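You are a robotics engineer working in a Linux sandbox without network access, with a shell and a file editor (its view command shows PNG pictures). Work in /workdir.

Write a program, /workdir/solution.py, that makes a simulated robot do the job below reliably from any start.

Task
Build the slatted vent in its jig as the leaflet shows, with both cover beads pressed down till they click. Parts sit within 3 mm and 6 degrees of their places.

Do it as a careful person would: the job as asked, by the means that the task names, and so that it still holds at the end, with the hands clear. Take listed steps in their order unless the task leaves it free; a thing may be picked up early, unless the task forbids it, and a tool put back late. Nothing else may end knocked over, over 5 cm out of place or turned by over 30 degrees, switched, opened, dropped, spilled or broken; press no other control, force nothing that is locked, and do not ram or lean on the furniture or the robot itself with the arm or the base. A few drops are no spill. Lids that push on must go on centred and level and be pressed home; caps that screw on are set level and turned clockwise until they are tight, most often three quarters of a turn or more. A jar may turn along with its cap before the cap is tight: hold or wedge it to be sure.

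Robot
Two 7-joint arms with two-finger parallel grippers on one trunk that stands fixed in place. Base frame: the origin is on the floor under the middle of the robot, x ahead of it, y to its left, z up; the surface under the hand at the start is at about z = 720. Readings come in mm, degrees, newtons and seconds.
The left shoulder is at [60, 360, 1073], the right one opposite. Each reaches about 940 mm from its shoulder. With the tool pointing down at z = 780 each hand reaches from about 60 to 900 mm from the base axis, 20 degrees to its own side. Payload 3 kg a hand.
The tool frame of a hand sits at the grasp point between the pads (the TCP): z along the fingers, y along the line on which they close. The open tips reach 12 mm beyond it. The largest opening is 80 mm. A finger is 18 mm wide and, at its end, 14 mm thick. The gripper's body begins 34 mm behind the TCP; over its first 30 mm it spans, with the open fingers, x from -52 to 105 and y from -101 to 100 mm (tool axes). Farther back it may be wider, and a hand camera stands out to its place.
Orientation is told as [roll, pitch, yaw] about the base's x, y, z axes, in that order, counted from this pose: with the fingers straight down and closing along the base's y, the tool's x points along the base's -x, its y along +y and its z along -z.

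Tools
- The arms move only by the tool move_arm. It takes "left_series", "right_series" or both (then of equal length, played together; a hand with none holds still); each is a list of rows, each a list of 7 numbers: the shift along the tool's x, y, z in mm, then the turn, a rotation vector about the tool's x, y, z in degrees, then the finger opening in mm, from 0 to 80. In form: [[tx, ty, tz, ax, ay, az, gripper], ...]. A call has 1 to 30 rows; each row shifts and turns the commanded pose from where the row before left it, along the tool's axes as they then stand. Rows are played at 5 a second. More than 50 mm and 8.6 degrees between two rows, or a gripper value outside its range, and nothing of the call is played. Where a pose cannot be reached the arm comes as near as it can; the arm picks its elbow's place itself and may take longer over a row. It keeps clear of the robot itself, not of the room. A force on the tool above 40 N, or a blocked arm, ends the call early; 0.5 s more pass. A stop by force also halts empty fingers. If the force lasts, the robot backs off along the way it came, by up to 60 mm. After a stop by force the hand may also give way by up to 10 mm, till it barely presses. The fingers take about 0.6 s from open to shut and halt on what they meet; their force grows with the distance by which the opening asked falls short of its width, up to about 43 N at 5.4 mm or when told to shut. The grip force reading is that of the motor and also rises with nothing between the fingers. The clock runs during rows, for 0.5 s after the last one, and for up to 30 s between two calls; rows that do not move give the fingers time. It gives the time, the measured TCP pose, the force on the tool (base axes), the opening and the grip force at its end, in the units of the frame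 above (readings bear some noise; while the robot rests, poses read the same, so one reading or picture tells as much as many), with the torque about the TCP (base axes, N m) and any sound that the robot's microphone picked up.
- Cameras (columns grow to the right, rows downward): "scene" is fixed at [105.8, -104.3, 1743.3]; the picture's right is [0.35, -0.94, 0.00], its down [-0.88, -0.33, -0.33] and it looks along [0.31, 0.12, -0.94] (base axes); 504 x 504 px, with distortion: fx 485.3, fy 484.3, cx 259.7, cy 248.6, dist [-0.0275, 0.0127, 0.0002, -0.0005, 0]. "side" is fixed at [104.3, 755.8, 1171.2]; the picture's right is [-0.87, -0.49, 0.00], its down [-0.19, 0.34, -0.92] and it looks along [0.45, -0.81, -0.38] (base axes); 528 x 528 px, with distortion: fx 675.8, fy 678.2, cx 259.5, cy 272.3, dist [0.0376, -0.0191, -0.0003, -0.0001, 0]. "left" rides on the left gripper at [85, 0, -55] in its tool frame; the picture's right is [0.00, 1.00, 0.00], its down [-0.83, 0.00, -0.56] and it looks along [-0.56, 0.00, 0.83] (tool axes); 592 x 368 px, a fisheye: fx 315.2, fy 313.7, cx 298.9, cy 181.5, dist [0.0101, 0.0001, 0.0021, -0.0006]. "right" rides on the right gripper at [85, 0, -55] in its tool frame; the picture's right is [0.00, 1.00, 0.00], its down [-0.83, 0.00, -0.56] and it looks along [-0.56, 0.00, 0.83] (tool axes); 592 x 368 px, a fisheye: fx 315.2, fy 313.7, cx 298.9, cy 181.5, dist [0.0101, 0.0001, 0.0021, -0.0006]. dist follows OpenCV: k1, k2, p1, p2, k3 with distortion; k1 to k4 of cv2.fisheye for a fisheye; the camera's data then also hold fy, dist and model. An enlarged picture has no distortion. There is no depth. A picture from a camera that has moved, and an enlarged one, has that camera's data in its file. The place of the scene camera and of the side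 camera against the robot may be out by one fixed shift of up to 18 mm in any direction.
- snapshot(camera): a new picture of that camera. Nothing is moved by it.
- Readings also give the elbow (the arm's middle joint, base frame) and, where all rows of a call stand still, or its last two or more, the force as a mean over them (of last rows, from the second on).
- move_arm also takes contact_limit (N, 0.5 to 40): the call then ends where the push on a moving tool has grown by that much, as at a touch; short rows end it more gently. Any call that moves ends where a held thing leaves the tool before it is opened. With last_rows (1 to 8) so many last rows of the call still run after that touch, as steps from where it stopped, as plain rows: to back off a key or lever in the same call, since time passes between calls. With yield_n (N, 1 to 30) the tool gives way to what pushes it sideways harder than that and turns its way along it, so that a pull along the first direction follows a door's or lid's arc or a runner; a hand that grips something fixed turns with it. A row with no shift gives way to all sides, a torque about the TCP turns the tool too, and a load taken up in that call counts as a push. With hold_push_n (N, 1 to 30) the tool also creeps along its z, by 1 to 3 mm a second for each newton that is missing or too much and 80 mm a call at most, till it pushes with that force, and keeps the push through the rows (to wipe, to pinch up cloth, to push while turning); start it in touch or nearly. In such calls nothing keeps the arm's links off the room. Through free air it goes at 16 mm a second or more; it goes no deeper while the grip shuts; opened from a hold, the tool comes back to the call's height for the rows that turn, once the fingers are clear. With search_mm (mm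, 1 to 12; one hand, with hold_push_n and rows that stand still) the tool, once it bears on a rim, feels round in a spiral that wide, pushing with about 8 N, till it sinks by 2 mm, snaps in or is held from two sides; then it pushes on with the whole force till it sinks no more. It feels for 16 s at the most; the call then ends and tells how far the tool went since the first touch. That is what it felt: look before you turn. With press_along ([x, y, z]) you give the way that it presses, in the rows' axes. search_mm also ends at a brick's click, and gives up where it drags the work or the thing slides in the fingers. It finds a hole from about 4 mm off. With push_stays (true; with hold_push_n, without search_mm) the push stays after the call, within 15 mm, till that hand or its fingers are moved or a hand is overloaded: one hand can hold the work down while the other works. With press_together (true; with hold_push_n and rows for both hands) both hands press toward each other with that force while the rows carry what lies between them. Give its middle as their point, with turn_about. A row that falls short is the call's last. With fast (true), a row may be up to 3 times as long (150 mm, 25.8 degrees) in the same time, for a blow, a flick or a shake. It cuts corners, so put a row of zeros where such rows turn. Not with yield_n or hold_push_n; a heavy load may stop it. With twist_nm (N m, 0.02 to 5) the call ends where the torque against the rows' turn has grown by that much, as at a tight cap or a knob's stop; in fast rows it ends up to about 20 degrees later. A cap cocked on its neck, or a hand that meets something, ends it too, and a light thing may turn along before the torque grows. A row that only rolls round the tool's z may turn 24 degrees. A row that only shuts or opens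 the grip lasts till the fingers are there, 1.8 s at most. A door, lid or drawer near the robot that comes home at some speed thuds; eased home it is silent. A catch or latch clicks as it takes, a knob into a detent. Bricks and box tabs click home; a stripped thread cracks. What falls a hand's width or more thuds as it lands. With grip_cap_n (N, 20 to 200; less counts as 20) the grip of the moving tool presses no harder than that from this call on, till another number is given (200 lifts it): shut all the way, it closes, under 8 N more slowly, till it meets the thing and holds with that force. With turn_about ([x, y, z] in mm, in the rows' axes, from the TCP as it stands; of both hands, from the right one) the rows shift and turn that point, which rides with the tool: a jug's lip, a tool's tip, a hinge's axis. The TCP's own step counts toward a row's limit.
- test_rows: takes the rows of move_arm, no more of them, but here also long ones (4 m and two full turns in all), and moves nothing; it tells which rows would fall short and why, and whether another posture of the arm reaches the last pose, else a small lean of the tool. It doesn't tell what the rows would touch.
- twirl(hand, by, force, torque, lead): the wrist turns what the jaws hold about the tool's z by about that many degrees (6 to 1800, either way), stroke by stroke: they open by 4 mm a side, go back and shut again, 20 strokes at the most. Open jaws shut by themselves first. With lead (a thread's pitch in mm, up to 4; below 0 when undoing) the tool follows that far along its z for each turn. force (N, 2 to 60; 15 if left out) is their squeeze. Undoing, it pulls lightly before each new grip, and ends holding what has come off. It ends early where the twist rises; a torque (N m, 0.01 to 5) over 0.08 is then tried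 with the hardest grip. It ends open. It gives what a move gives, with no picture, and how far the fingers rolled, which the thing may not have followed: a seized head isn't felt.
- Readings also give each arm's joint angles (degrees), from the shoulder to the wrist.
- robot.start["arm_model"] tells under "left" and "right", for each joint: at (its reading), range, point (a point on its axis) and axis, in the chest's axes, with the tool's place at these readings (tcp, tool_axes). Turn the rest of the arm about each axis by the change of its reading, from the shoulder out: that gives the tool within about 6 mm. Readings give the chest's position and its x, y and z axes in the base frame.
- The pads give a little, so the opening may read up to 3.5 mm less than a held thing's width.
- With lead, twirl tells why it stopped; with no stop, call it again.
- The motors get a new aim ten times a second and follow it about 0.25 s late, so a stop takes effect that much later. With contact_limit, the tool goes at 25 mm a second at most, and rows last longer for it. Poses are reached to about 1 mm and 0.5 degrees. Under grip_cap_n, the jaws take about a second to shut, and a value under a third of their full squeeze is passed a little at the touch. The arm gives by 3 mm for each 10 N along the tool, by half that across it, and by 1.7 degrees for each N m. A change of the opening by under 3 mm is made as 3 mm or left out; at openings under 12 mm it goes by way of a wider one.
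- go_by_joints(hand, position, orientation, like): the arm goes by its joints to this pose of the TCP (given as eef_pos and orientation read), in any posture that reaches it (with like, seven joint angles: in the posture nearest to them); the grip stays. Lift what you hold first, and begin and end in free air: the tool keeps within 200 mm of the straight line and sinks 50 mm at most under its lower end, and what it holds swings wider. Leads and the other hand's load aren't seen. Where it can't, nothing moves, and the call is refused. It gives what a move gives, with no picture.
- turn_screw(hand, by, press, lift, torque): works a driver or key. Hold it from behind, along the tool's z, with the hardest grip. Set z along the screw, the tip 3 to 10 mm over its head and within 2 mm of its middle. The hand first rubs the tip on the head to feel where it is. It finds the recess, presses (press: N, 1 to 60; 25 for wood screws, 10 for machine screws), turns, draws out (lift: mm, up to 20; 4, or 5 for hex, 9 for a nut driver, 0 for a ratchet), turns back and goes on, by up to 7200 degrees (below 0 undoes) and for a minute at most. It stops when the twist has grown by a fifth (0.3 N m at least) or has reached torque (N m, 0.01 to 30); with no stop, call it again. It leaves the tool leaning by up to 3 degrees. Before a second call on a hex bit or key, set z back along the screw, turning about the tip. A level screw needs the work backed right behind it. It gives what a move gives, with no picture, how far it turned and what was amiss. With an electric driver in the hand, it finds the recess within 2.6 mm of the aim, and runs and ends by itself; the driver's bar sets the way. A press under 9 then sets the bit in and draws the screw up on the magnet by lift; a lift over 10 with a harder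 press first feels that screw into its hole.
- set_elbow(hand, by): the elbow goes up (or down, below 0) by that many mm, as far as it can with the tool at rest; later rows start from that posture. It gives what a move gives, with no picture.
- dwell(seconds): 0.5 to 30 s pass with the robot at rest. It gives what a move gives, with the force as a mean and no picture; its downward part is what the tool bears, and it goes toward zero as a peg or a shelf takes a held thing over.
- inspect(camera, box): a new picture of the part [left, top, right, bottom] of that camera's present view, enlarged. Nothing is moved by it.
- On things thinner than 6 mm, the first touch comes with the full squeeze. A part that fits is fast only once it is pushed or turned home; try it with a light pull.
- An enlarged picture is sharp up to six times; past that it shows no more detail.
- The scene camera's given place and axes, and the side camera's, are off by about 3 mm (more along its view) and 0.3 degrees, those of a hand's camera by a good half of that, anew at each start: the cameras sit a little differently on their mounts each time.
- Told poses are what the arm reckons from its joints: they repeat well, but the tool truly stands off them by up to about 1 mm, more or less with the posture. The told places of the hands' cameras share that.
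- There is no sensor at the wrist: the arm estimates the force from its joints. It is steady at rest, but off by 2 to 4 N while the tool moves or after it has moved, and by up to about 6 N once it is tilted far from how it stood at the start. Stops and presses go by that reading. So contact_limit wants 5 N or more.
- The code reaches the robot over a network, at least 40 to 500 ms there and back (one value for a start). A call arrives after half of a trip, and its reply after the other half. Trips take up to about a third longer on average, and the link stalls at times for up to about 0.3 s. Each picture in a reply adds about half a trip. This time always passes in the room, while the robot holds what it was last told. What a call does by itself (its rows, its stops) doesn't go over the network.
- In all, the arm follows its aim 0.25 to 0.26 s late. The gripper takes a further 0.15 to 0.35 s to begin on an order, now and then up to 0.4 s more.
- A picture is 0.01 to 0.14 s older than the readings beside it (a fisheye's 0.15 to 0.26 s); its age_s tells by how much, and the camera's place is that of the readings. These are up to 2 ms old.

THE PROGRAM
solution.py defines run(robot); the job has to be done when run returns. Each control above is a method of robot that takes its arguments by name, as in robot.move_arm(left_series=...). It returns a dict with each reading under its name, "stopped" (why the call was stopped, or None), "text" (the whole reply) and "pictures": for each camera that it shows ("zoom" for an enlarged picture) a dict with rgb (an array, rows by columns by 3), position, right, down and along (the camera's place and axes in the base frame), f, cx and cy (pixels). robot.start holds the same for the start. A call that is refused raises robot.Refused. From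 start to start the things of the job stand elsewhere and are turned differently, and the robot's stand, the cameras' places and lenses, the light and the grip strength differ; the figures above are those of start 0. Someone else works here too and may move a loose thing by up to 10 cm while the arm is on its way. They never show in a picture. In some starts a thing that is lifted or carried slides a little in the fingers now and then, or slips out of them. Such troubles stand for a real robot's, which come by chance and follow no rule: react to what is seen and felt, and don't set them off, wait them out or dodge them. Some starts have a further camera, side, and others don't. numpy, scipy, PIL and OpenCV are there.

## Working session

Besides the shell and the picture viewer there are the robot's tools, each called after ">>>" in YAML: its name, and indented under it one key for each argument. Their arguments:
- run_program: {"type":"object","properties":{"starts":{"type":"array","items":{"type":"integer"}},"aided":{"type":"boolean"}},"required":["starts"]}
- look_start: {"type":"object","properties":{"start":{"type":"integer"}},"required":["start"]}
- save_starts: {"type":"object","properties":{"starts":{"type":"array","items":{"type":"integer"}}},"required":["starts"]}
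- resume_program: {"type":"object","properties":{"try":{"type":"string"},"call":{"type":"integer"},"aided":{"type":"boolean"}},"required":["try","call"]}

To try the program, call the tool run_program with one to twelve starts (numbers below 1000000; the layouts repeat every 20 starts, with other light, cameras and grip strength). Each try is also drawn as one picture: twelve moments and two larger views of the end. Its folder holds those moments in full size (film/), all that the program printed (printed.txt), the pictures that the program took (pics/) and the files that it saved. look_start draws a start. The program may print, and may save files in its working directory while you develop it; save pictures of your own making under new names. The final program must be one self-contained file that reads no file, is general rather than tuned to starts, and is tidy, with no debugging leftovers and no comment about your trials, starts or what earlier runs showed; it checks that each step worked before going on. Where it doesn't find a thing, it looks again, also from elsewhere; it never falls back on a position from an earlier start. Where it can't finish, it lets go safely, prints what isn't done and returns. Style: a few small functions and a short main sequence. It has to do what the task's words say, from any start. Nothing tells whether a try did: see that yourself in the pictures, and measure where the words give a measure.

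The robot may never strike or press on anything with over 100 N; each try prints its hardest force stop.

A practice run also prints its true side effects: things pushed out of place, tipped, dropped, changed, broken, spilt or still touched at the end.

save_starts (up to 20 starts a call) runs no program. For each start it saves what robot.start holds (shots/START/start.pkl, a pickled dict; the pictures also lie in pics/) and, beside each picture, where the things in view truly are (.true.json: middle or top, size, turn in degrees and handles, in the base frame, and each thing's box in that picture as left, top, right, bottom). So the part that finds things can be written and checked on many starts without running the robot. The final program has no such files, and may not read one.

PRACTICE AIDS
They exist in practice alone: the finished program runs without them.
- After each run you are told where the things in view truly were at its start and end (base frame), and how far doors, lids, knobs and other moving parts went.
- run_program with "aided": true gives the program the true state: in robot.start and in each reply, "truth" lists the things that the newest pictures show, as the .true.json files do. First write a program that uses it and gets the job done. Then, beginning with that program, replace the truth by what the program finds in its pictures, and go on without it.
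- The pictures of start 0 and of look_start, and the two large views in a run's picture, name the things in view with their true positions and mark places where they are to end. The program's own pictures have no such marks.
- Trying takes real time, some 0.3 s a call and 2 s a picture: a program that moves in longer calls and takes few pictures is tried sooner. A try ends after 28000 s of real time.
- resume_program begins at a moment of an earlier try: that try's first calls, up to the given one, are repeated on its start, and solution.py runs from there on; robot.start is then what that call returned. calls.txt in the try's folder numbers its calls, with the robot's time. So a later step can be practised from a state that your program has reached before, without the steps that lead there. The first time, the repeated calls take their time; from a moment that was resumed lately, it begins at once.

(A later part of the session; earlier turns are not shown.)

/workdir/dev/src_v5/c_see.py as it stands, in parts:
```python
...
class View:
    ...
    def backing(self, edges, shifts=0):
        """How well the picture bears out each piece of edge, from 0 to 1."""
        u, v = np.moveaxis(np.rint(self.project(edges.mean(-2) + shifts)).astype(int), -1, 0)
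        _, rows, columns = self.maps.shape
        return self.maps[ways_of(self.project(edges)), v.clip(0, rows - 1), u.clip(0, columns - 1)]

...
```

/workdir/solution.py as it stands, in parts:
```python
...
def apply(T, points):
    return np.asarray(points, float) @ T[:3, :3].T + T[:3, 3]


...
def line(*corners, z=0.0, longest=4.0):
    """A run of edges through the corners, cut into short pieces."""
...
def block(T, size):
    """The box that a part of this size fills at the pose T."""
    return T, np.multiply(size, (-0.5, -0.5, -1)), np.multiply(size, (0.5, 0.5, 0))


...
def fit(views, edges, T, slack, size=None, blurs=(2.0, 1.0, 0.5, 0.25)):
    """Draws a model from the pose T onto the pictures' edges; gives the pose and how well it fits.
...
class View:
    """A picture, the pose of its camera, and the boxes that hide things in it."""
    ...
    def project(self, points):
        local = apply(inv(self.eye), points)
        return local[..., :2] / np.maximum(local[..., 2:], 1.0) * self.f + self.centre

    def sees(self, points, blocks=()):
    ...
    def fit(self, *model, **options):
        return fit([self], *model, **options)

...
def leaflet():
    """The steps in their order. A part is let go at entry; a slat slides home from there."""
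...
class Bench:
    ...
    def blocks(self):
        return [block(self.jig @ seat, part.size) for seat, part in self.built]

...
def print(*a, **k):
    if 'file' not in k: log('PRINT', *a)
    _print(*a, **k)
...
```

```bash
cd /workdir/dev; cat src/z_debug.py; cat build.sh drop.sh; cat g4.py g5.py; sed -n 175,220p ../runs/031_start258/log.txt
```

```text
# ======== DEBUG HARNESS
import pickle, sys, traceback, time
np.set_printoptions(precision=2, suppress=True, linewidth=220)
DEBUG = None
_LOG = open('log.txt', 'a'); _N = [0]; _S = dict(time=0, truth=None, view=None)
def log(*a): print('%5.1f' % _S['time'], *a, file=_LOG, flush=True)
def _vec(T): return np.r_[T[:3, 3], turn_of(T)]
def _p(T): return np.r_[T[:3, 3], Rotation.from_matrix(T[:3, :3]).as_euler('xyz', degrees=True)]
class _Robot:
    def __init__(s, r): s.r = r; s.start = r.start; s.Refused = r.Refused; s.n = 0
    def __getattr__(s, name):
        def call(**kw):
            try: r = getattr(s.r, name)(**kw); s.n += 1
            except s.r.Refused as e: log('   REFUSED', name, str(e)[:150]); raise
            _S['time'] = r.get('time', _S['time'])
            if name == 'inspect': _S['truth'] = r.get('truth'); _S['pic'] = r['pictures']['zoom']
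            if r.get('stopped') or r.get('heard'):
                h = 'left' if 'left_series' in kw else 'right'
                log('   call', s.n, 'stop:', str(r.get('stopped'))[:70], 'heard:', r.get('heard'), r.get(h + '_eef_pos'), r.get(h + '_ft_force'))
            _S['n'] = s.n
            if 'time' in r: _S['r'] = r
            for k in r:
                if 'out of reach' in k: log('   REACH', k[:10], r[k])
            return r
        return call
_look = Arm.look
def _dlook(self, blocks=()):
    before = self.tool; v = _look(self, blocks); _N[0] += 1
    who = sys._getframe(1).f_code.co_name; p = dict(_S['pic']); p['rgb'] = cv2.imencode('.png', p['rgb'][:, :, ::-1])[1]
    pickle.dump(dict(pics=[p], eye=v.eye, blocks=v.blocks, tool=self.tool, w=self.width, hand=self.hand, truth=_S['truth'], jig=_S['bench'].jig, built=[(T, q.name) for T, q in _S['bench'].built]), open(f'v{_N[0]:03d}_{who}.pkl', 'wb'))
    log(f'LOOK v{_N[0]:03d} call', _S['n'], who, self.hand[0], 'w', self.width, _p(self.tool @ DOWN).round(1), np.round(_S['r'][self.hand + '_joint angles']).astype(int))
    _S['view'] = v; v.fits = []
    return v
Arm.look = _dlook
_fit = View.fit
def _dfit(self, edges, T, slack, size=None, *a, **k):
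    R, q = _fit(self, edges, T, slack, size, *a, **k); f = sys._getframe(1)
    who = f.f_code.co_name
    if who.startswith('<') or who in ('calibrate', 'standing', 'sight_grip'): self.fits.append((R, q))
    else: log('   fit', who, '%.2f' % q, 'shift', _vec(inv(T) @ R), _truth(R, size))
    return R, q
View.fit = _dfit
_best = best_of
def best_of(fits):
    fits = list(fits); R, q = _best(fits); f = sys._getframe(1); part = f.f_locals.get('part'); T = f.f_locals.get('T')
    if f.f_code.co_name != 'top_up': log('   best', f.f_code.co_name, '%.2f' % q, _vec(inv(T) @ R) if T is not None else _p(R), _truth(R, part.size if part else None))
    return R, q
def _truth(R, size):
    if not size or not _S['truth']: return ''
    c = apply(R, (0, 0, -size[2] / 2 + 4 * (size[2] == 36))); ts = [t for t in _S['truth'] if 'tilt' in t]
    if not ts: return ''
    t = min(ts, key=lambda t: norm(np.array(t['centre']) - c))
    return '| %s est-true %s tilt %s' % (t['name'].split()[-1], np.round(c - t['centre'], 1), t['tilt'])
_go = Arm.go
def _dgo(self, *goals, **k):
    r = _go(self, *goals, **k); who = sys._getframe(1).f_code.co_name
    if 'contact_limit' in k: log('   guarded', sys._getframe(2).f_code.co_name if who == '_dropping_go' else who, 'left', _vec(inv(goals[-1]) @ self.tool), r)
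    return r
Arm.go = _dgo
_stray = Bench.find_fallen
def _dstray(self, part, spot):
    n = _N[0]; T = _stray(self, part, spot); key = part.name.split()[-1]
    log('   STRAY', key, 'views', _N[0], 'spot', np.round(spot), '->', None if T is None else _p(T).round(), '' if T is None else _truth(T, part.size), 'TRUTH', [(t['centre'], t['yaw'], t['tilt']) for t in _S['truth'] or [] if key in t['name'] and t.get('tilt') not in (0, 39, 40, 41)])
    return T
Bench.find_fallen = _dstray
_print = print
def print(*a, **k):
    if 'file' not in k: log('PRINT', *a)
    _print(*a, **k)
_init = Bench.__init__
def _dinit(self, robot): _S['bench'] = self; _S['r'] = robot.start; _init(self, robot)
Bench.__init__ = _dinit
_run = run
def run(robot):
    t = time.time()
    try: _run(_Robot(robot))
    except Exception: log(traceback.format_exc()); raise
    _print('calls', _S['n'], 'pics', _N[0], 'sim %.0f' % _S['time'], 'real %.0f' % (time.time() - t))
#!/bin/bash
# build.sh debug|final
cd /workdir/dev/src
if [ "$1" = final ]; then cat [a-y]_*.py | grep -v '#DBG' | grep -v '#LOG' | sed -e :a -e '/^\n*$/{$d;N;ba' -e '}' > /workdir/solution.py; else cat [a-z]_*.py | grep -v '#DBG' > /workdir/solution.py; fi
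python -m py_compile /workdir/solution.py && wc -l /workdir/solution.py
#!/bin/bash
/workdir/dev/build.sh debug; echo "SEED, COUNT = $1, $2" >> /workdir/solution.py; cat /workdir/dev/z_drop2.py >> /workdir/solution.py
import sys, glob, pickle, re, importlib.util, numpy as np, cv2
spec = importlib.util.spec_from_file_location('S', '/workdir/dev/final_v4.py'); S = importlib.util.module_from_spec(spec); spec.loader.exec_module(S)
from numpy.linalg import inv, norm
from multiprocessing import Pool
steps = list(S.leaflet())
def one(f):
    d = pickle.load(open(f, 'rb')); p = dict(d['pics'][0]); p['rgb'] = cv2.imdecode(p['rgb'], 1)[:, :, ::-1]
    if 'built' not in d: return None
    n = len(d['built']) - 1; st = steps[n]; part = st.part; jig = d['jig']
    v = S.View(p, d['eye'], list(d['blocks']))
    if len(v.blocks) == 7 + n + 1: v.blocks.append(S.block(jig @ st.seat, part.size))
    J, qj = v.fit(S.STILES, jig, (1.5, 1.5, .5, .05, .05, .1))
    if not (n > 0 and qj > .45): J = jig
    place = J @ st.seat; v.blocks.pop(); out = []
    if part is not S.SLAT: return None
    for blurs, yaw in (((2, 1, .5, .25), .05), ((0.5, .25), .5), ((1, .5, .25), .1)):
        T, q = v.fit(part.edges, place, (1, .03 if part is S.SLAT else 1, 2, .02, .1, yaw), part.size, blurs); off = inv(place) @ T
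        out.append((q, norm(off[:3, 3]), norm(S.turn_of(off))))
    filled = None
    if d['truth']:
        c = S.apply(jig @ st.seat, (0, 0, -part.size[2] / 2 + 4 * (part is S.STILE)))
        filled = min([norm(np.array(t['centre']) - c) for t in d['truth'] if part.name.split()[-1] in t['name']] or [99])
    return f, part.name, filled, out
if __name__ == '__main__':
    with Pool(2) as P: R = [r for r in P.map(one, sorted(glob.glob('/workdir/runs/*/v*_is_seated.pkl'))) if r]
    pickle.dump(R, open('g4.pkl', 'wb')); print(len(R))
import pickle, numpy as np
np.set_printoptions(precision=2, suppress=True, linewidth=200)
R = pickle.load(open('g4.pkl', 'rb'))
for name in ('far stile', 'rail', 'slat', 'cover bead'):
    for lab, sel in (('filled', lambda f: f is not None and f < 3.5), ('empty', lambda f: f is not None and f >= 3.5), ('unknown', lambda f: f is None)):
        rs = [r for r in R if r[1] == name and sel(r[2])]
        if not rs: continue
        q = np.array([[o[0] for o in r[3]] for r in rs]); best = q[:, :2].max(1)
        f = (lambda a: np.sort(a)[:5]) if lab != 'empty' else (lambda a: np.sort(a)[::-1][:5])
        print(name, lab, len(rs), 'coarse', f(q[:, 0]), 'fine', f(q[:, 1]), 'mid', f(q[:, 2]), 'best', f(best))
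for r in R:
    if r[2] is not None and 3.5 <= r[2] < 25: print(r[0][14:], r[1], round(r[2], 1), np.array(r[3]).ravel())
for r in R:
    if r[1] == 'far stile' and r[3][0][0] < .6:
        print(r[0], r[2], np.array(r[3]).ravel()); d = pickle.load(open(r[0], 'rb')); print([t for t in d['truth'] if 'far' in t['name']])
402.0    SIGHT slat [-13. 234.  -1.  -0.  -0.  90.] q 0.92 1 | slat est-true [ 0.9 -0.2  0.9] tilt 0
402.0    SIGHT slat [125. 238. -18.  -0.  -0.  90.] q 0.77 1 | slat est-true [ 13.3   3.4 -16.1] tilt 0
402.0    SIGHT slat [-52. 248. -18.  -0.  -0.  90.] q 0.64 1 | slat est-true [  4.   13.1 -16.1] tilt 0
408.5 LOOK v052 call 261 look_closely l w 16.3 [563.6 374.7 844.    0.1  -0.3 -89.9] [-57  27  52 134 -39  34 -64]
408.5    best look_closely 0.90 [ 0.41 -0.89 -0.24 -0.   -0.   -0.11] | slat est-true [ 0.1 -0.7  0.7] tilt 0
413.7    guarded pick left [-0.14 -0.65  0.17  0.1   0.2  -0.12] False
415.3 LOOK v053 call 268 pick l w 5.1 [562.5 374.1 774.1  -0.1   0.2 -90. ] [-48  36  40 131 -52  30 -56]
415.3    best pick 0.87 [-0.15 -0.66  0.37  0.   -0.03  0.02] | slat est-true [-0.6 -0.5  0. ] tilt 1
419.2 PRINT DROP 5 lift 2
428.2 LOOK v054 call 276 survey l w 80.0 [421.  140.3 915.4   0.    5.   -0.1] [  6  -4  26 148   7  40  25]
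428.2    best measure_jig 0.86 [450.72 140.54 773.28  -0.22  -0.03  -0.21] 
434.1 LOOK v055 call 280 survey l w 80.0 [502.1 373.5 973.4  -0.2  -0.1  -0.1] [ -5 -10   3 146   1  44  -3]
438.7 LOOK v056 call 284 survey l w 80.0 [523.9 419.5 973.   -0.4   0.1 -50.1] [ 29  -7 -37 141  -6  45 -53]
444.6 LOOK v057 call 288 survey l w 80.0 [523.9 327.8 973.   -0.2   0.2  50.3] [-21  -7  24 142   4  45  51]
444.6    SIGHT slat [111. 234.  -1.  -0.   0.  90.] q 0.83 3 | slat est-true [-0.1  0.  -0.1] tilt 1
444.6    SIGHT slat [-14. 235.  -1.   0.   0.  90.] q 0.75 3 | slat est-true [0.5 0.1 1. ] tilt 0
444.6    SIGHT slat [ 28. 235.  -1.  -0.   0.  90.] q 0.75 3 | slat est-true [0.3 0.1 1. ] tilt 0
444.6    STRAY slat views 57 spot [562. 374. 818.] -> None  TRUTH [([563.0, 374.0, 755.0], 0.0, 1)]
458.9 LOOK v058 call 293 is_seated l w 60.0 [450.5  54.2 825.1  -0.   -0.   -0.5] [ 29  18   8 138  -6  24  42]
458.9    fit sight_jig 0.57 shift [-0.58  0.03  1.1  -0.02 -0.02  0.08] 
458.9    fit is_seated 0.58 shift [-0.27  0.    2.52 -0.   -0.03 -0.  ] | slat est-true [ -0.3 -31.1   3.9] tilt 40
458.9    SEATED slat recover 0.58 [-0.27  0.    2.52 -0.   -0.03 -0.  ]
461.1 LOOK v059 call 295 is_seated l w 60.0 [450.5  54.2 825.1  -0.   -0.   -0.5] [ 29  18   8 138  -6  24  42]
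461.1    fit sight_jig 0.58 shift [-0.58  0.02  1.07 -0.03 -0.02  0.07] 
461.1    fit is_seated 0.51 shift [ 0.56  0.    2.44 -0.    0.07  0.02] | slat est-true [  0.5 -31.    3.9] tilt 40
461.1    SEATED slat finish 0.51 [ 0.56  0.    2.44 -0.    0.07  0.02]
461.1 PRINT the slat does not sit in its place
465.5 LOOK v060 call 299 survey l w 80.0 [421.1 140.5 916.2   0.3   5.2   0.2] [  9  -4  22 148   6  40  26]
465.5    best measure_jig 0.87 [450.69 140.64 773.56  -0.18  -0.03  -0.24] 
469.4 LOOK v061 call 303 survey l w 80.0 [407.   54.3 976.7   0.1   4.8  -0.1] [  6  -6  34 139   8  50  34]
474.2 LOOK v062 call 307 survey l w 80.0 [429.5 100.7 975.6  -3.9   3.1 -50. ] [ 17  -7  18 141   6  50 -20]
479.9 LOOK v063 call 311 survey l w 80.0 [428.4   8.9 975.9   3.4   2.9  50.4] [-58 -75  80 124  72  94  47]
479.9    STRAY slat views 63 spot [450.  54. 825.] -> None  TRUTH [([563.0, 374.0, 755.0], 0.0, 1)]
495.7 LOOK v064 call 316 is_seated l w 60.0 [450.   55.  825.8   0.4   0.   -0.3] [ 36  18   2 138  -2  25  39]
495.7    fit sight_jig 0.59 shift [ 0.   -0.16  0.26 -0.03 -0.12  0.01] 
495.7    fit is_seated 0.55 shift [1.15 0.   1.33 0.   0.03 0.02] | slat est-true [  1.6 -30.4   2.5] tilt 40
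495.7    SEATED slat recover 0.55 [1.15 0.   1.33 0.   0.03 0.02]
497.8 LOOK v065 call 318 is_seated l w 60.0 [450.6  53.8 825.8   0.   -0.2   0.1] [ 36  18   2 138  -2  24  39]
497.8    fit sight_jig 0.56 shift [-0.34 -0.2   0.73 -0.05 -0.05  0.06] 
497.8    fit is_seated 0.57 shift [-0.37  0.    2.95 -0.   -0.02 -0.01] | slat est-true [ -0.2 -31.5   4.2] tilt 40
497.8    SEATED slat finish 0.57 [-0.37  0.    2.95 -0.   -0.02 -0.01]
502.9 LOOK v066 call 322 survey l w 80.0 [ 427.2  374.8 1022.9    0.2    0.3    0.1] [ -3 -28   0 155   0  54  -2]
502.9    SIGHT slat [111. 234.  -1.  -0.  -0.  90.] q 0.92 1 | slat est-true [0.  0.5 0.1] tilt 1
502.9    SIGHT slat [ 28. 235.  -1.  -0.   0.  90.] q 0.91 1 | slat est-true [0.4 0.6 1. ] tilt 0
502.9    SIGHT slat [-14. 235.  -1.   0.  -0.  90.] q 0.91 1 | slat est-true [0.5 0.6 1. ] tilt 0
502.9    SIGHT slat [-56. 235.  -1.  -0.   0.  90.] q 0.91 1 | slat est-true [0.5 0.6 1. ] tilt 0
```

```bash
cd /workdir/dev; cp /workdir/solution.py /tmp/prev_solution.py; ./build.sh final; cp ../solution.py cur_final.py; cat > g6.py <<'EOF'
import sys, glob, pickle, importlib.util, numpy as np, cv2
spec = importlib.util.spec_from_file_location('S', '/workdir/dev/cur_final.py'); S = importlib.util.module_from_spec(spec); spec.loader.exec_module(S)
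from numpy.linalg import inv, norm
steps = list(S.leaflet())
def load(f):
    d = pickle.load(open(f, 'rb')); p = dict(d['pics'][0]); p['rgb'] = cv2.imdecode(p['rgb'], 1)[:, :, ::-1]
    return d, p
ims = []
for f in sys.argv[1:]:
    d, p = load(f); n = len(d['built']) - 1; st = steps[n]; jig = d['jig']
    v = S.View(p, d['eye'], list(d['blocks']))
    J, qj = v.fit(S.STILES, jig, (1.5, 1.5, .5, .05, .05, .1)); place = J @ st.seat
    if len(v.blocks) > 7 + n + 1: v.blocks.pop()
    T, q = v.fit(st.part.edges, place, (1, .03, 2, .02, .1, .05), st.part.size)
    im = p['rgb'][:, :, ::-1].copy(); raw = im.copy()
    e = st.part.edges; seen = v.sees(S.apply(T, e.mean(1)), [S.block(T, st.part.size)])
    for a, b in v.project(S.apply(T, e[seen])): cv2.line(im, tuple(np.rint(a).astype(int)), tuple(np.rint(b).astype(int)), (0, 0, 255), 1)
    print(f, q, im.shape)
    ims.append(np.hstack([raw, im]))
cv2.imwrite('v.png', np.vstack(ims))
EOF
python g6.py ../runs/031_start258/v058_is_seated.pkl ../runs/031_start258/v071_is_seated.pkl
```

```text
915 /workdir/solution.py
../runs/031_start258/v058_is_seated.pkl 0.5759990918250907 (592, 592, 3)
../runs/031_start258/v071_is_seated.pkl 0.7480063402197137 (592, 592, 3)
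```

View /workdir/dev/v.png

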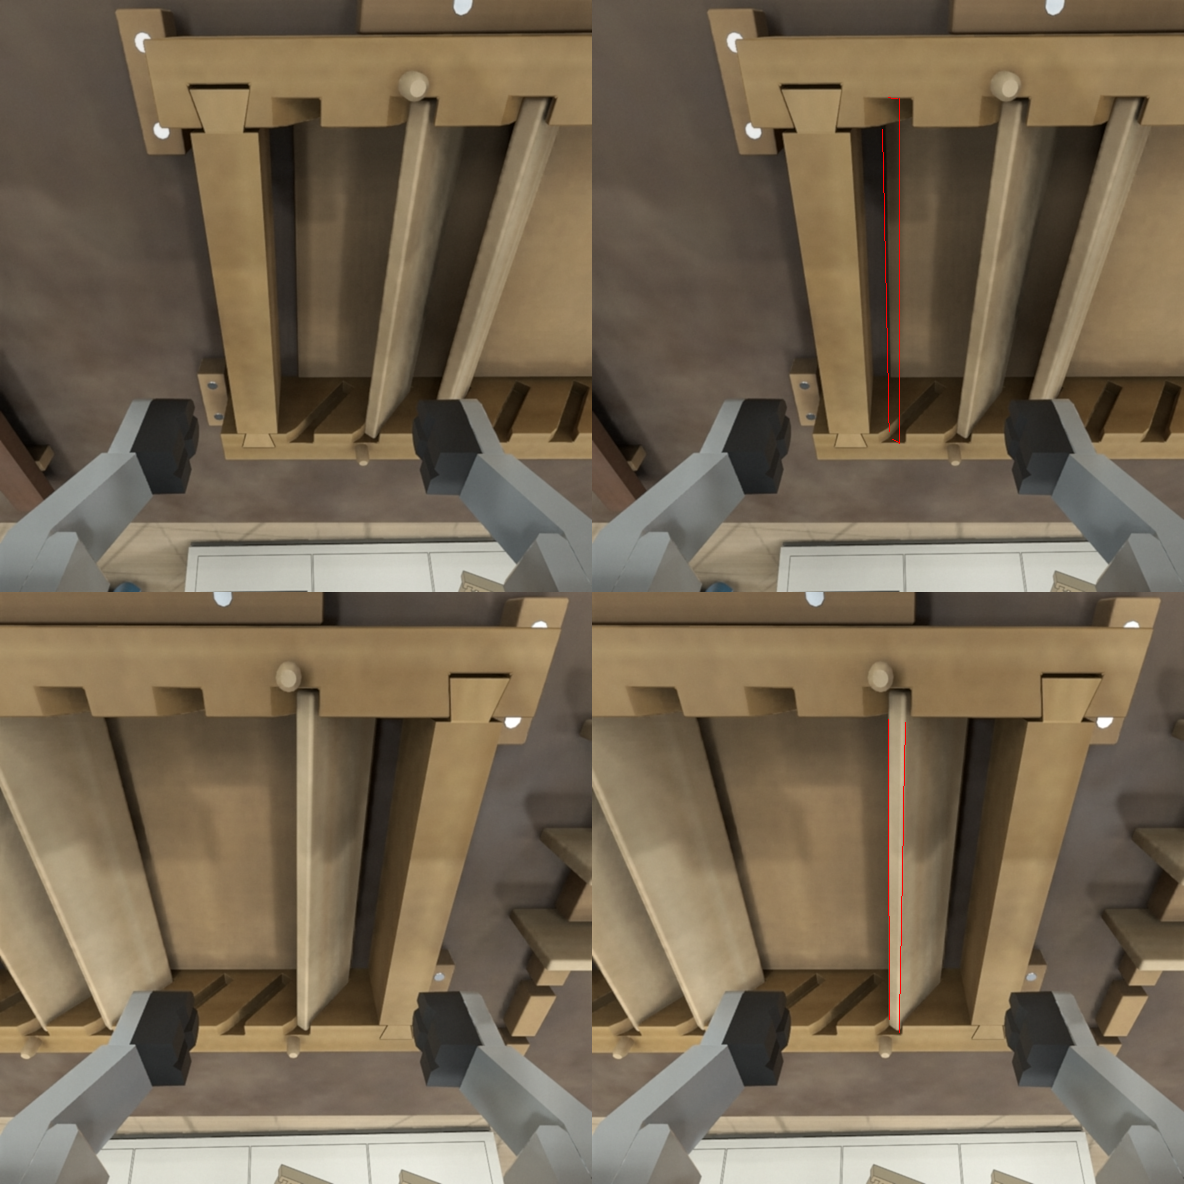

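```bash
cd /workdir/dev; cat > g7.py <<'EOF'
import sys, glob, pickle, importlib.util, numpy as np, cv2
spec = importlib.util.spec_from_file_location('S', '/workdir/dev/cur_final.py'); S = importlib.util.module_from_spec(spec); spec.loader.exec_module(S)
from numpy.linalg import inv, norm
from multiprocessing import Pool
steps = list(S.leaflet())
def one(f):
    d = pickle.load(open(f, 'rb')); p = dict(d['pics'][0]); p['rgb'] = cv2.imdecode(p['rgb'], 1)[:, :, ::-1]
    if 'built' not in d: return None
    n = len(d['built']) - 1; st = steps[n]; part = st.part; jig = d['jig']
    if part is not S.SLAT: return None
    v = S.View(p, d['eye'], list(d['blocks']))
    if len(v.blocks) == 7 + n + 1: v.blocks.append(S.block(jig @ st.seat, part.size))
    J, qj = v.fit(S.STILES, jig, (1.5, 1.5, .5, .05, .05, .1))
    if not (n > 0 and qj > .45): J = jig
    place = J @ st.seat; v.blocks.pop()
    T, q = v.fit(part.edges, place, (1, .03, 2, .02, .1, .05), part.size); off = inv(place) @ T
    runs = [S.line((-55, y), (55, y), z=z) for y, z in ((-3, 0), (3, 0), (3, -35), (-3, -35))]
    b = [v.backing(S.apply(T, r)).mean() for r in runs]
    b0 = [v.backing(S.apply(place, r)).mean() for r in runs]
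    filled = None
    if d['truth']:
        c = S.apply(jig @ st.seat, (0, 0, -part.size[2] / 2))
        filled = min([norm(np.array(t['centre']) - c) for t in d['truth'] if 'slat' in t['name']] or [99])
    return f, n, filled, q, off[2, 3], b, b0
if __name__ == '__main__':
    with Pool(2) as P: R = [r for r in P.map(one, sorted(glob.glob('/workdir/runs/*/v*_is_seated.pkl'))) if r]
    pickle.dump(R, open('g7.pkl', 'wb')); print(len(R))
EOF
time python g7.py; cat > g8.py <<'EOF'
import pickle, numpy as np
np.set_printoptions(precision=2, suppress=True, linewidth=200)
R = pickle.load(open('g7.pkl', 'rb'))
for lab, sel in (('filled', lambda f: f is not None and f < 3.5), ('empty', lambda f: f is not None and f >= 3.5), ('unknown', lambda f: f is None)):
    rs = [r for r in R if sel(r[2])]
    A = np.array([[r[3], r[4], *r[5], *r[6]] for r in rs]); print(lab, len(rs))
    print(np.percentile(A, [0, 1, 5, 50, 95, 100], axis=0))
    if lab == 'empty':
        for r in sorted(rs, key=lambda r: -r[3])[:14]: print(r[0][14:], r[1], round(r[2]), np.array([r[3], r[4], *r[5], *r[6]]))
    else:
        for r in sorted(rs, key=lambda r: r[3])[:8]: print(r[0][14:], r[1], np.array([r[3], r[4], *r[5], *r[6]]))
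EOF
python g8.py
```

```text
380
filled 333
[[ 0.62 -0.74  0.96  0.72  0.68  0.21  0.81  0.75  0.72  0.2 ]
 [ 0.64 -0.69  0.97  0.78  0.7   0.25  0.83  0.8   0.75  0.23]
 [ 0.69 -0.58  0.97  0.84  0.75  0.31  0.87  0.85  0.78  0.31]
 [ 0.75 -0.35  0.98  0.93  0.85  0.53  0.94  0.92  0.87  0.51]
 [ 0.76 -0.13  0.99  0.96  0.92  0.69  0.98  0.95  0.93  0.68]
 [ 0.84  0.06  0.99  0.97  0.94  0.81  0.99  0.96  0.94  0.8 ]]
022_start205/v055_is_seated.pkl 5 [ 0.62 -0.09  0.98  0.88  0.78  0.45  0.98  0.88  0.79  0.44]
010_start0/v038_is_seated.pkl 5 [ 0.64 -0.18  0.98  0.88  0.81  0.64  0.98  0.88  0.82  0.63]
026_start117/v058_is_seated.pkl 8 [ 0.64 -0.58  0.99  0.88  0.82  0.43  0.96  0.9   0.87  0.46]
022_start203/v088_is_seated.pkl 8 [ 0.64 -0.32  0.98  0.8   0.76  0.37  0.98  0.82  0.79  0.36]
028_start232/v087_is_seated.pkl 8 [ 0.64 -0.33  0.98  0.87  0.81  0.43  0.98  0.89  0.85  0.42]
013_start2/v040_is_seated.pkl 5 [ 0.65 -0.11  0.99  0.89  0.82  0.52  0.99  0.89  0.82  0.52]
013_start0/v040_is_seated.pkl 5 [ 0.66 -0.2   0.98  0.85  0.81  0.6   0.98  0.85  0.81  0.55]
026_start100/v043_is_seated.pkl 3 [ 0.67 -0.34  0.97  0.72  0.7   0.29  0.94  0.75  0.77  0.29]
empty 47
[[ 0.24 -4.96  0.1   0.07  0.08  0.12  0.09  0.07  0.08  0.12]
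 [ 0.25 -4.5   0.1   0.09  0.12  0.15  0.09  0.08  0.11  0.13]
 [ 0.27 -3.9   0.12  0.12  0.24  0.19  0.11  0.11  0.19  0.21]
 [ 0.4  -0.17  0.51  0.35  0.41  0.48  0.38  0.3   0.42  0.47]
 [ 0.56  4.44  0.9   0.64  0.71  0.87  0.91  0.47  0.72  0.86]
 [ 0.58  4.85  0.92  0.96  0.74  0.88  0.91  0.53  0.74  0.88]]
028_start229/v044_is_seated.pkl 5 29 [0.58 2.5  0.65 0.56 0.29 0.48 0.7  0.35 0.27 0.35]
031_start258/v058_is_seated.pkl 5 29 [0.58 2.52 0.68 0.58 0.28 0.46 0.71 0.53 0.23 0.33]
031_start258/v065_is_seated.pkl 5 29 [0.57 2.95 0.68 0.61 0.28 0.48 0.56 0.42 0.22 0.32]
031_start258/v064_is_seated.pkl 5 29 [0.55 1.33 0.8  0.64 0.26 0.43 0.65 0.51 0.27 0.34]
028_start229/v043_is_seated.pkl 5 29 [0.54 2.96 0.7  0.54 0.28 0.49 0.56 0.29 0.27 0.34]
028_start224/v102_is_seated.pkl 8 5 [0.54 1.49 0.88 0.4  0.56 0.63 0.9  0.39 0.44 0.86]
028_start224/v096_is_seated.pkl 8 5 [ 0.53 -0.57  0.92  0.36  0.37  0.86  0.91  0.34  0.39  0.86]
028_start224/v101_is_seated.pkl 8 5 [ 0.52 -0.29  0.91  0.39  0.4   0.88  0.91  0.37  0.4   0.88]
028_start224/v084_is_seated.pkl 8 5 [ 0.52 -0.63  0.91  0.38  0.41  0.87  0.91  0.35  0.42  0.85]
031_start258/v059_is_seated.pkl 5 29 [0.51 2.44 0.66 0.6  0.25 0.42 0.71 0.49 0.24 0.32]
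028_start224/v080_is_seated.pkl 8 5 [ 0.5  -0.25  0.89  0.37  0.4   0.88  0.89  0.35  0.36  0.88]
028_start224/v097_is_seated.pkl 8 5 [ 0.49 -0.32  0.88  0.36  0.45  0.86  0.88  0.36  0.44  0.86]
031_start246/v176_is_seated.pkl 8 30 [0.49 4.29 0.85 0.26 0.49 0.66 0.4  0.15 0.5  0.56]
029_start229/v062_is_seated.pkl 6 10 [ 0.48 -3.66  0.54  0.35  0.34  0.26  0.27  0.42  0.22  0.31]
unknown 0
real	0m34.254s
user	0m56.160s
sys	0m9.550s
Traceback (most recent call last):
  File "/workdir/dev/g8.py", line 7, in <module>
    print(np.percentile(A, [0, 1, 5, 50, 95, 100], axis=0))
          ~~~~~~~~~~~~~^^^^^^^^^^^^^^^^^^^^^^^^^^^^^^^^^^^
IndexError: index -1 is out of bounds for axis 0 with size 0
```

```bash
cd /workdir/dev; python - <<'EOF'
import pickle, numpy as np
np.set_printoptions(precision=2, suppress=True, linewidth=200)
R = pickle.load(open('g7.pkl', 'rb'))
E = [r for r in R if r[2] >= 3.5]
for r in sorted(E, key=lambda r: -min(r[5][:3]))[:8]: print(r[0][14:], r[1], round(r[2]), np.array([r[3], r[4], *r[5]]))
F = [r for r in R if r[2] < 3.5]
print(np.sort([min(r[5][:3]) for r in F])[:10])
EOF
grep -n -E "PRINT|STRAY|SEATED|call .* stop" ../runs/031_start246/log.txt | cut -c1-260 | sed -n 1,140p | grep -v "contact" | tail -90
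```

```text
029_start229/v039_is_seated.pkl 6 4 [0.44 2.35 0.58 0.65 0.71 0.43]
028_start229/v094_is_seated.pkl 6 5 [0.43 3.16 0.57 0.63 0.71 0.58]
028_start229/v112_is_seated.pkl 6 5 [0.4  2.64 0.55 0.57 0.72 0.54]
028_start229/v079_is_seated.pkl 6 5 [0.43 2.87 0.54 0.64 0.74 0.57]
028_start224/v102_is_seated.pkl 8 5 [0.54 1.49 0.88 0.4  0.56 0.63]
028_start224/v101_is_seated.pkl 8 5 [ 0.52 -0.29  0.91  0.39  0.4   0.88]
028_start224/v084_is_seated.pkl 8 5 [ 0.52 -0.63  0.91  0.38  0.41  0.87]
028_start224/v080_is_seated.pkl 8 5 [ 0.5  -0.25  0.89  0.37  0.4   0.88]
[0.68 0.68 0.69 0.69 0.7  0.7  0.71 0.71 0.72 0.72]
17: 57.3 PRINT DROP 0 topple 7
24: 78.6    STRAY stile views 11 spot [560. -10. 800.] -> [617. -12. 747. -90.   0. -90.] | stile est-true [ 0.2  0.3 -0.2] tilt 90 TRUTH [([603.0, -12.0, 747.0], -90.0, 90)]
27:140.3    call 74 stop: stopped in row 10 (left hand): the force on the tool changed by as muc heard: None [561.3, 3.3, 771.3] [0.5, 0.8, 0.6]
43:178.2    call 101 stop: stopped in row 2 (right hand): the force on the tool changed by as muc heard: None [475.6, -8.3, 765.4] [-2.8, 0.6, 2.4]
52:183.4    SEATED far stile finish 0.83 [ 1.2  -0.36  0.45  0.    0.07  0.01]
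74:216.5    SEATED rail finish 0.91 [-0.2  -0.32 -0.28  0.   -0.07  0.13]
82:243.1 PRINT DROP 2 carry 9
89:267.3    STRAY rail views 31 spot [400.  98. 814.] -> [ 420.   98.  768.   92.   17. -174.] | rail est-true [-0.7  0.3 -0. ] tilt 92 TRUTH [([422.0, 80.0, 769.0], 180.0, 92)]
91:298.1    call 181 stop: stopped in row 9 (left hand): the force on the tool changed by as much heard: None [560.2, 44.9, 756.3] [0.3, 0.2, 1.0]
93:300.7 PRINT the rail still lies on its side
100:331.2    STRAY rail views 35 spot [561.  47. 778.] -> [543. -10. 744. -90.  -0.  90.] | rail est-true [-0.5  0.7 -1.5] tilt 90 TRUTH [([561.0, -11.0, 746.0], -174.0, 90)]
103:384.8    call 227 stop: stopped in row 10 (left hand): the force on the tool changed by as muc heard: None [559.5, 40.0, 773.2] [-0.9, 1.2, 0.9]
126:433.7    SEATED rail finish 0.89 [-0.07  0.33 -0.17 -0.   -0.06 -0.14]
142:463.5 PRINT DROP 3 topple 7
153:489.4    STRAY slat views 49 spot [345. 226. 818.] -> [320. 225. 752. -90.   0.  90.] | slat est-true [-0.3  0.2 -0.5] tilt 90 TRUTH [([338.0, 225.0, 752.0], 177.0, 90)]
156:539.9    call 325 stop: stopped in row 10 (left hand): the force on the tool changed by as muc heard: None [560.3, 42.1, 772.6] [-0.3, 1.8, 1.5]
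182:589.1    SEATED slat finish 0.73 [ 0.    0.   -0.31 -0.   -0.05 -0.02]
209:626.7    SEATED slat finish 0.74 [ 0.    0.   -0.35 -0.   -0.02 -0.01]
235:658.8    SEATED slat finish 0.73 [-0.    0.   -0.42 -0.    0.04  0.01]
264:694.4    SEATED slat finish 0.76 [-0.    0.   -0.46 -0.    0.    0.  ]
279:717.6 PRINT DROP 7 carry 5
287:748.0    STRAY slat views 81 spot [466.  95. 834.] -> [486. 121. 758. -54.  -0. 169.] | slat est-true [-0.3  0.1 -1.1] tilt 55 TRUTH [([489.0, 135.0, 749.0], 79.0, 55)]
288:764.5    call 483 stop: stopped in row 6 (left hand): the force on the tool changed by as much heard: None [483.1, 113.1, 791.7] [-0.5, 2.6, 1.3]
290:771.8    call 489 stop: stopped in row 7 (left hand): the force on the tool changed by as much heard: None [459.0, 117.6, 791.6] [-0.5, 3.4, 0.9]
292:784.1    call 495 stop: stopped in row 13 (left hand): the force on the tool changed by as muc heard: None [511.3, 115.4, 770.4] [-1.1, 2.7, -0.1]
294:785.7 PRINT the fallen part is not in the fingers
302:819.8    STRAY slat views 85 spot [511. 115. 771.] -> [487. 123. 756. -60.  -0. 172.] | slat est-true [-0.7  0.3 -1.2] tilt 60 TRUTH [([490.0, 138.0, 748.0], 82.0, 60)]
303:836.3    call 523 stop: stopped in row 11 (left hand): the force on the tool changed by as muc heard: None [439.4, 154.5, 772.7] [1.5, 0.4, 2.2]
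305:848.0    call 529 stop: stopped in row 11 (left hand): the force on the tool changed by as muc heard: None [541.5, 140.9, 772.9] [0.7, 0.2, 1.3]
307:857.8    call 535 stop: stopped in row 4 (left hand): the force on the tool changed by as much heard: None [467.0, 159.8, 796.0] [0.5, 1.8, -0.1]
309:869.8    call 541 stop: stopped in row 11 (left hand): the force on the tool changed by as muc heard: None [516.9, 143.3, 773.3] [-0.6, 0.9, 0.9]
311:881.9    call 548 stop: stopped in row 10 (left hand): the force on the tool changed by as muc heard: None [489.4, 148.2, 773.5] [1.8, 0.6, 0.6]
313:890.7    call 554 stop: stopped in row 13 (left hand): the force on the tool changed by as muc heard: None [494.1, 181.7, 764.1] [0.6, 0.7, 1.4]
315:897.8    call 559 stop: stopped in row 8 (left hand): the force on the tool changed by as much heard: None [485.5, 115.2, 785.8] [0.8, -0.1, 1.0]
320:904.8    SEATED slat recover 0.35 [-0.   -0.    1.82  0.   -0.03 -0.01]
342:940.1    SEATED slat finish 0.75 [ 0.    0.   -0.36 -0.   -0.   -0.  ]
350:953.8    call 602 stop: stopped in row 2 (left hand): the force on the tool changed by as much heard: None [385.7, 112.2, 784.7] [0.2, 1.5, 1.3]
352:953.8 PRINT the fingers do not get down beside the slat
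359:981.7    STRAY slat views 98 spot [386. 112. 785.] -> [488. 123. 755. -61.  -0. 173.] | slat est-true [-0.3  0.5 -0.2] tilt 61 TRUTH [([490.0, 138.0, 747.0], 83.0, 61)]
360:999.1    call 627 stop: stopped in row 11 (left hand): the force on the tool changed by as muc heard: None [439.8, 154.1, 773.0] [1.1, -0.4, 3.3]
362:1010.5    call 633 stop: stopped in row 11 (left hand): the force on the tool changed by as muc heard: None [542.4, 141.5, 773.1] [-0.7, -0.8, 1.3]
364:1022.1    call 639 stop: stopped in row 11 (left hand): the force on the tool changed by as muc heard: None [465.9, 151.2, 773.2] [1.0, 0.6, 2.7]
366:1034.3    call 646 stop: stopped in row 11 (left hand): the force on the tool changed by as muc heard: None [516.5, 144.7, 773.3] [-0.2, 0.7, 1.3]
368:1046.4    call 653 stop: stopped in row 10 (left hand): the force on the tool changed by as muc heard: None [491.1, 148.3, 773.3] [1.5, -0.7, 3.0]
370:1055.2    call 659 stop: stopped in row 13 (left hand): the force on the tool changed by as muc heard: None [494.5, 181.8, 764.0] [-1.8, 1.1, 4.4]
372:1062.4    call 664 stop: stopped in row 7 (left hand): the force on the tool changed by as much heard: None [485.7, 115.6, 785.3] [1.0, 1.4, 2.4]
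377:1072.6    SEATED slat recover 0.38 [-0.42 -0.    1.5   0.   -0.04 -0.01]
388:1113.7    call 697 stop: stopped in row 2 (left hand): the force on the tool passed its limit a heard: None [386.0, 83.2, 784.6] [-1.0, 1.1, 1.0]
390:1113.7 PRINT the fingers do not get down beside the slat
397:1143.0    STRAY slat views 107 spot [386.  83. 785.] -> [488. 124. 755. -61.  -0. 173.] | slat est-true [-0.2  0.8 -0.6] tilt 61 TRUTH [([490.0, 138.0, 747.0], 83.0, 61)]
398:1161.3    call 723 stop: stopped in row 11 (left hand): the force on the tool passed its limit  heard: None [439.9, 154.4, 773.2] [-0.2, 1.0, 1.7]
400:1173.0    call 729 stop: stopped in row 12 (left hand): the force on the tool changed by as muc heard: None [542.2, 142.4, 773.3] [1.2, -0.4, 1.1]
402:1184.0    call 735 stop: stopped in row 11 (left hand): the force on the tool changed by as muc heard: None [466.7, 150.7, 772.9] [0.3, -0.1, 1.1]
404:1195.6    call 741 stop: stopped in row 11 (left hand): the force on the tool changed by as muc heard: None [517.2, 145.9, 773.3] [0.4, 1.2, 2.1]
406:1207.0    call 747 stop: stopped in row 10 (left hand): the force on the tool changed by as muc heard: None [490.0, 148.7, 773.1] [1.3, -0.7, 1.5]
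408:1215.7    call 753 stop: stopped in row 13 (left hand): the force on the tool changed by as muc heard: None [493.8, 181.2, 764.5] [0.1, 0.2, 1.6]
410:1222.9    call 758 stop: stopped in row 8 (left hand): the force on the tool changed by as much heard: None [485.1, 116.4, 785.2] [0.6, 2.0, 0.1]
415:1233.1    SEATED slat recover 0.47 [-0.68 -0.    4.42 -0.   -0.01 -0.01]
468:1396.4    call 876 stop: stopped in row 2 (right hand): the force on the tool passed its limit  heard: None [428.6, -293.4, 770.1] [-0.4, 0.3, 1.2]
470:1396.4 PRINT the fingers do not get down beside the slat
476:1415.7    STRAY slat views 133 spot [ 429. -293.  770.] -> None  TRUTH [([490.0, 139.0, 747.0], 83.0, 61)]
480:1430.6    SEATED slat recover 0.42 [-0.65  0.    4.85 -0.   -0.08 -0.02]
504:1474.1 PRINT the slat is not in the fingers
510:1496.4    STRAY slat views 147 spot [ 427. -291.  776.] -> None  TRUTH [([490.0, 139.0, 747.0], 83.0, 61)]
514:1511.5    SEATED slat recover 0.47 [-0.66 -0.    4.45 -0.    0.06  0.01]
520:1525.5    call 971 stop: stopped in row 2 (right hand): the force on the tool passed its limit  heard: None [429.2, -293.9, 770.1] [0.0, 0.5, 1.2]
522:1525.5 PRINT the fingers do not get down beside the slat
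528:1544.9    STRAY slat views 154 spot [ 429. -294.  770.] -> None  TRUTH [([490.0, 139.0, 747.0], 83.0, 61)]
532:1559.4    SEATED slat recover 0.43 [-0.7  -0.    4.53 -0.    0.02  0.01]
542:1577.6    call 1008 stop: stopped in row 2 (right hand): the force on the tool passed its limit  heard: None [428.9, -293.6, 770.2] [-0.8, 0.6, 1.6]
544:1577.6 PRINT the fingers do not get down beside the slat
550:1596.9    STRAY slat views 162 spot [ 429. -294.  770.] -> None  TRUTH [([490.0, 139.0, 747.0], 83.0, 61)]
554:1611.9    SEATED slat recover 0.45 [-0.5  -0.    2.65  0.   -0.11 -0.03]
576:1654.9    call 1064 stop: stopped in row 2 (right hand): the force on the tool changed by as muc heard: None [433.8, -292.6, 770.3] [-1.2, 0.4, 2.3]
578:1654.9 PRINT the fingers do not get down beside the slat
584:1673.6    STRAY slat views 175 spot [ 434. -293.  770.] -> None  TRUTH [([490.0, 139.0, 747.0], 83.0, 61)]
588:1688.0    SEATED slat recover 0.49 [-0.67 -0.    4.29 -0.    0.01  0.  ]
597:1700.8    call 1096 stop: stopped in row 2 (right hand): the force on the tool passed its limit  heard: None [427.9, -293.8, 770.0] [-1.1, 0.3, 1.2]
599:1700.8 PRINT the fingers do not get down beside the slat
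600:1700.8 PRINT a slat could not be fitted. Not fitted: slat, cover bead, cover bead
```

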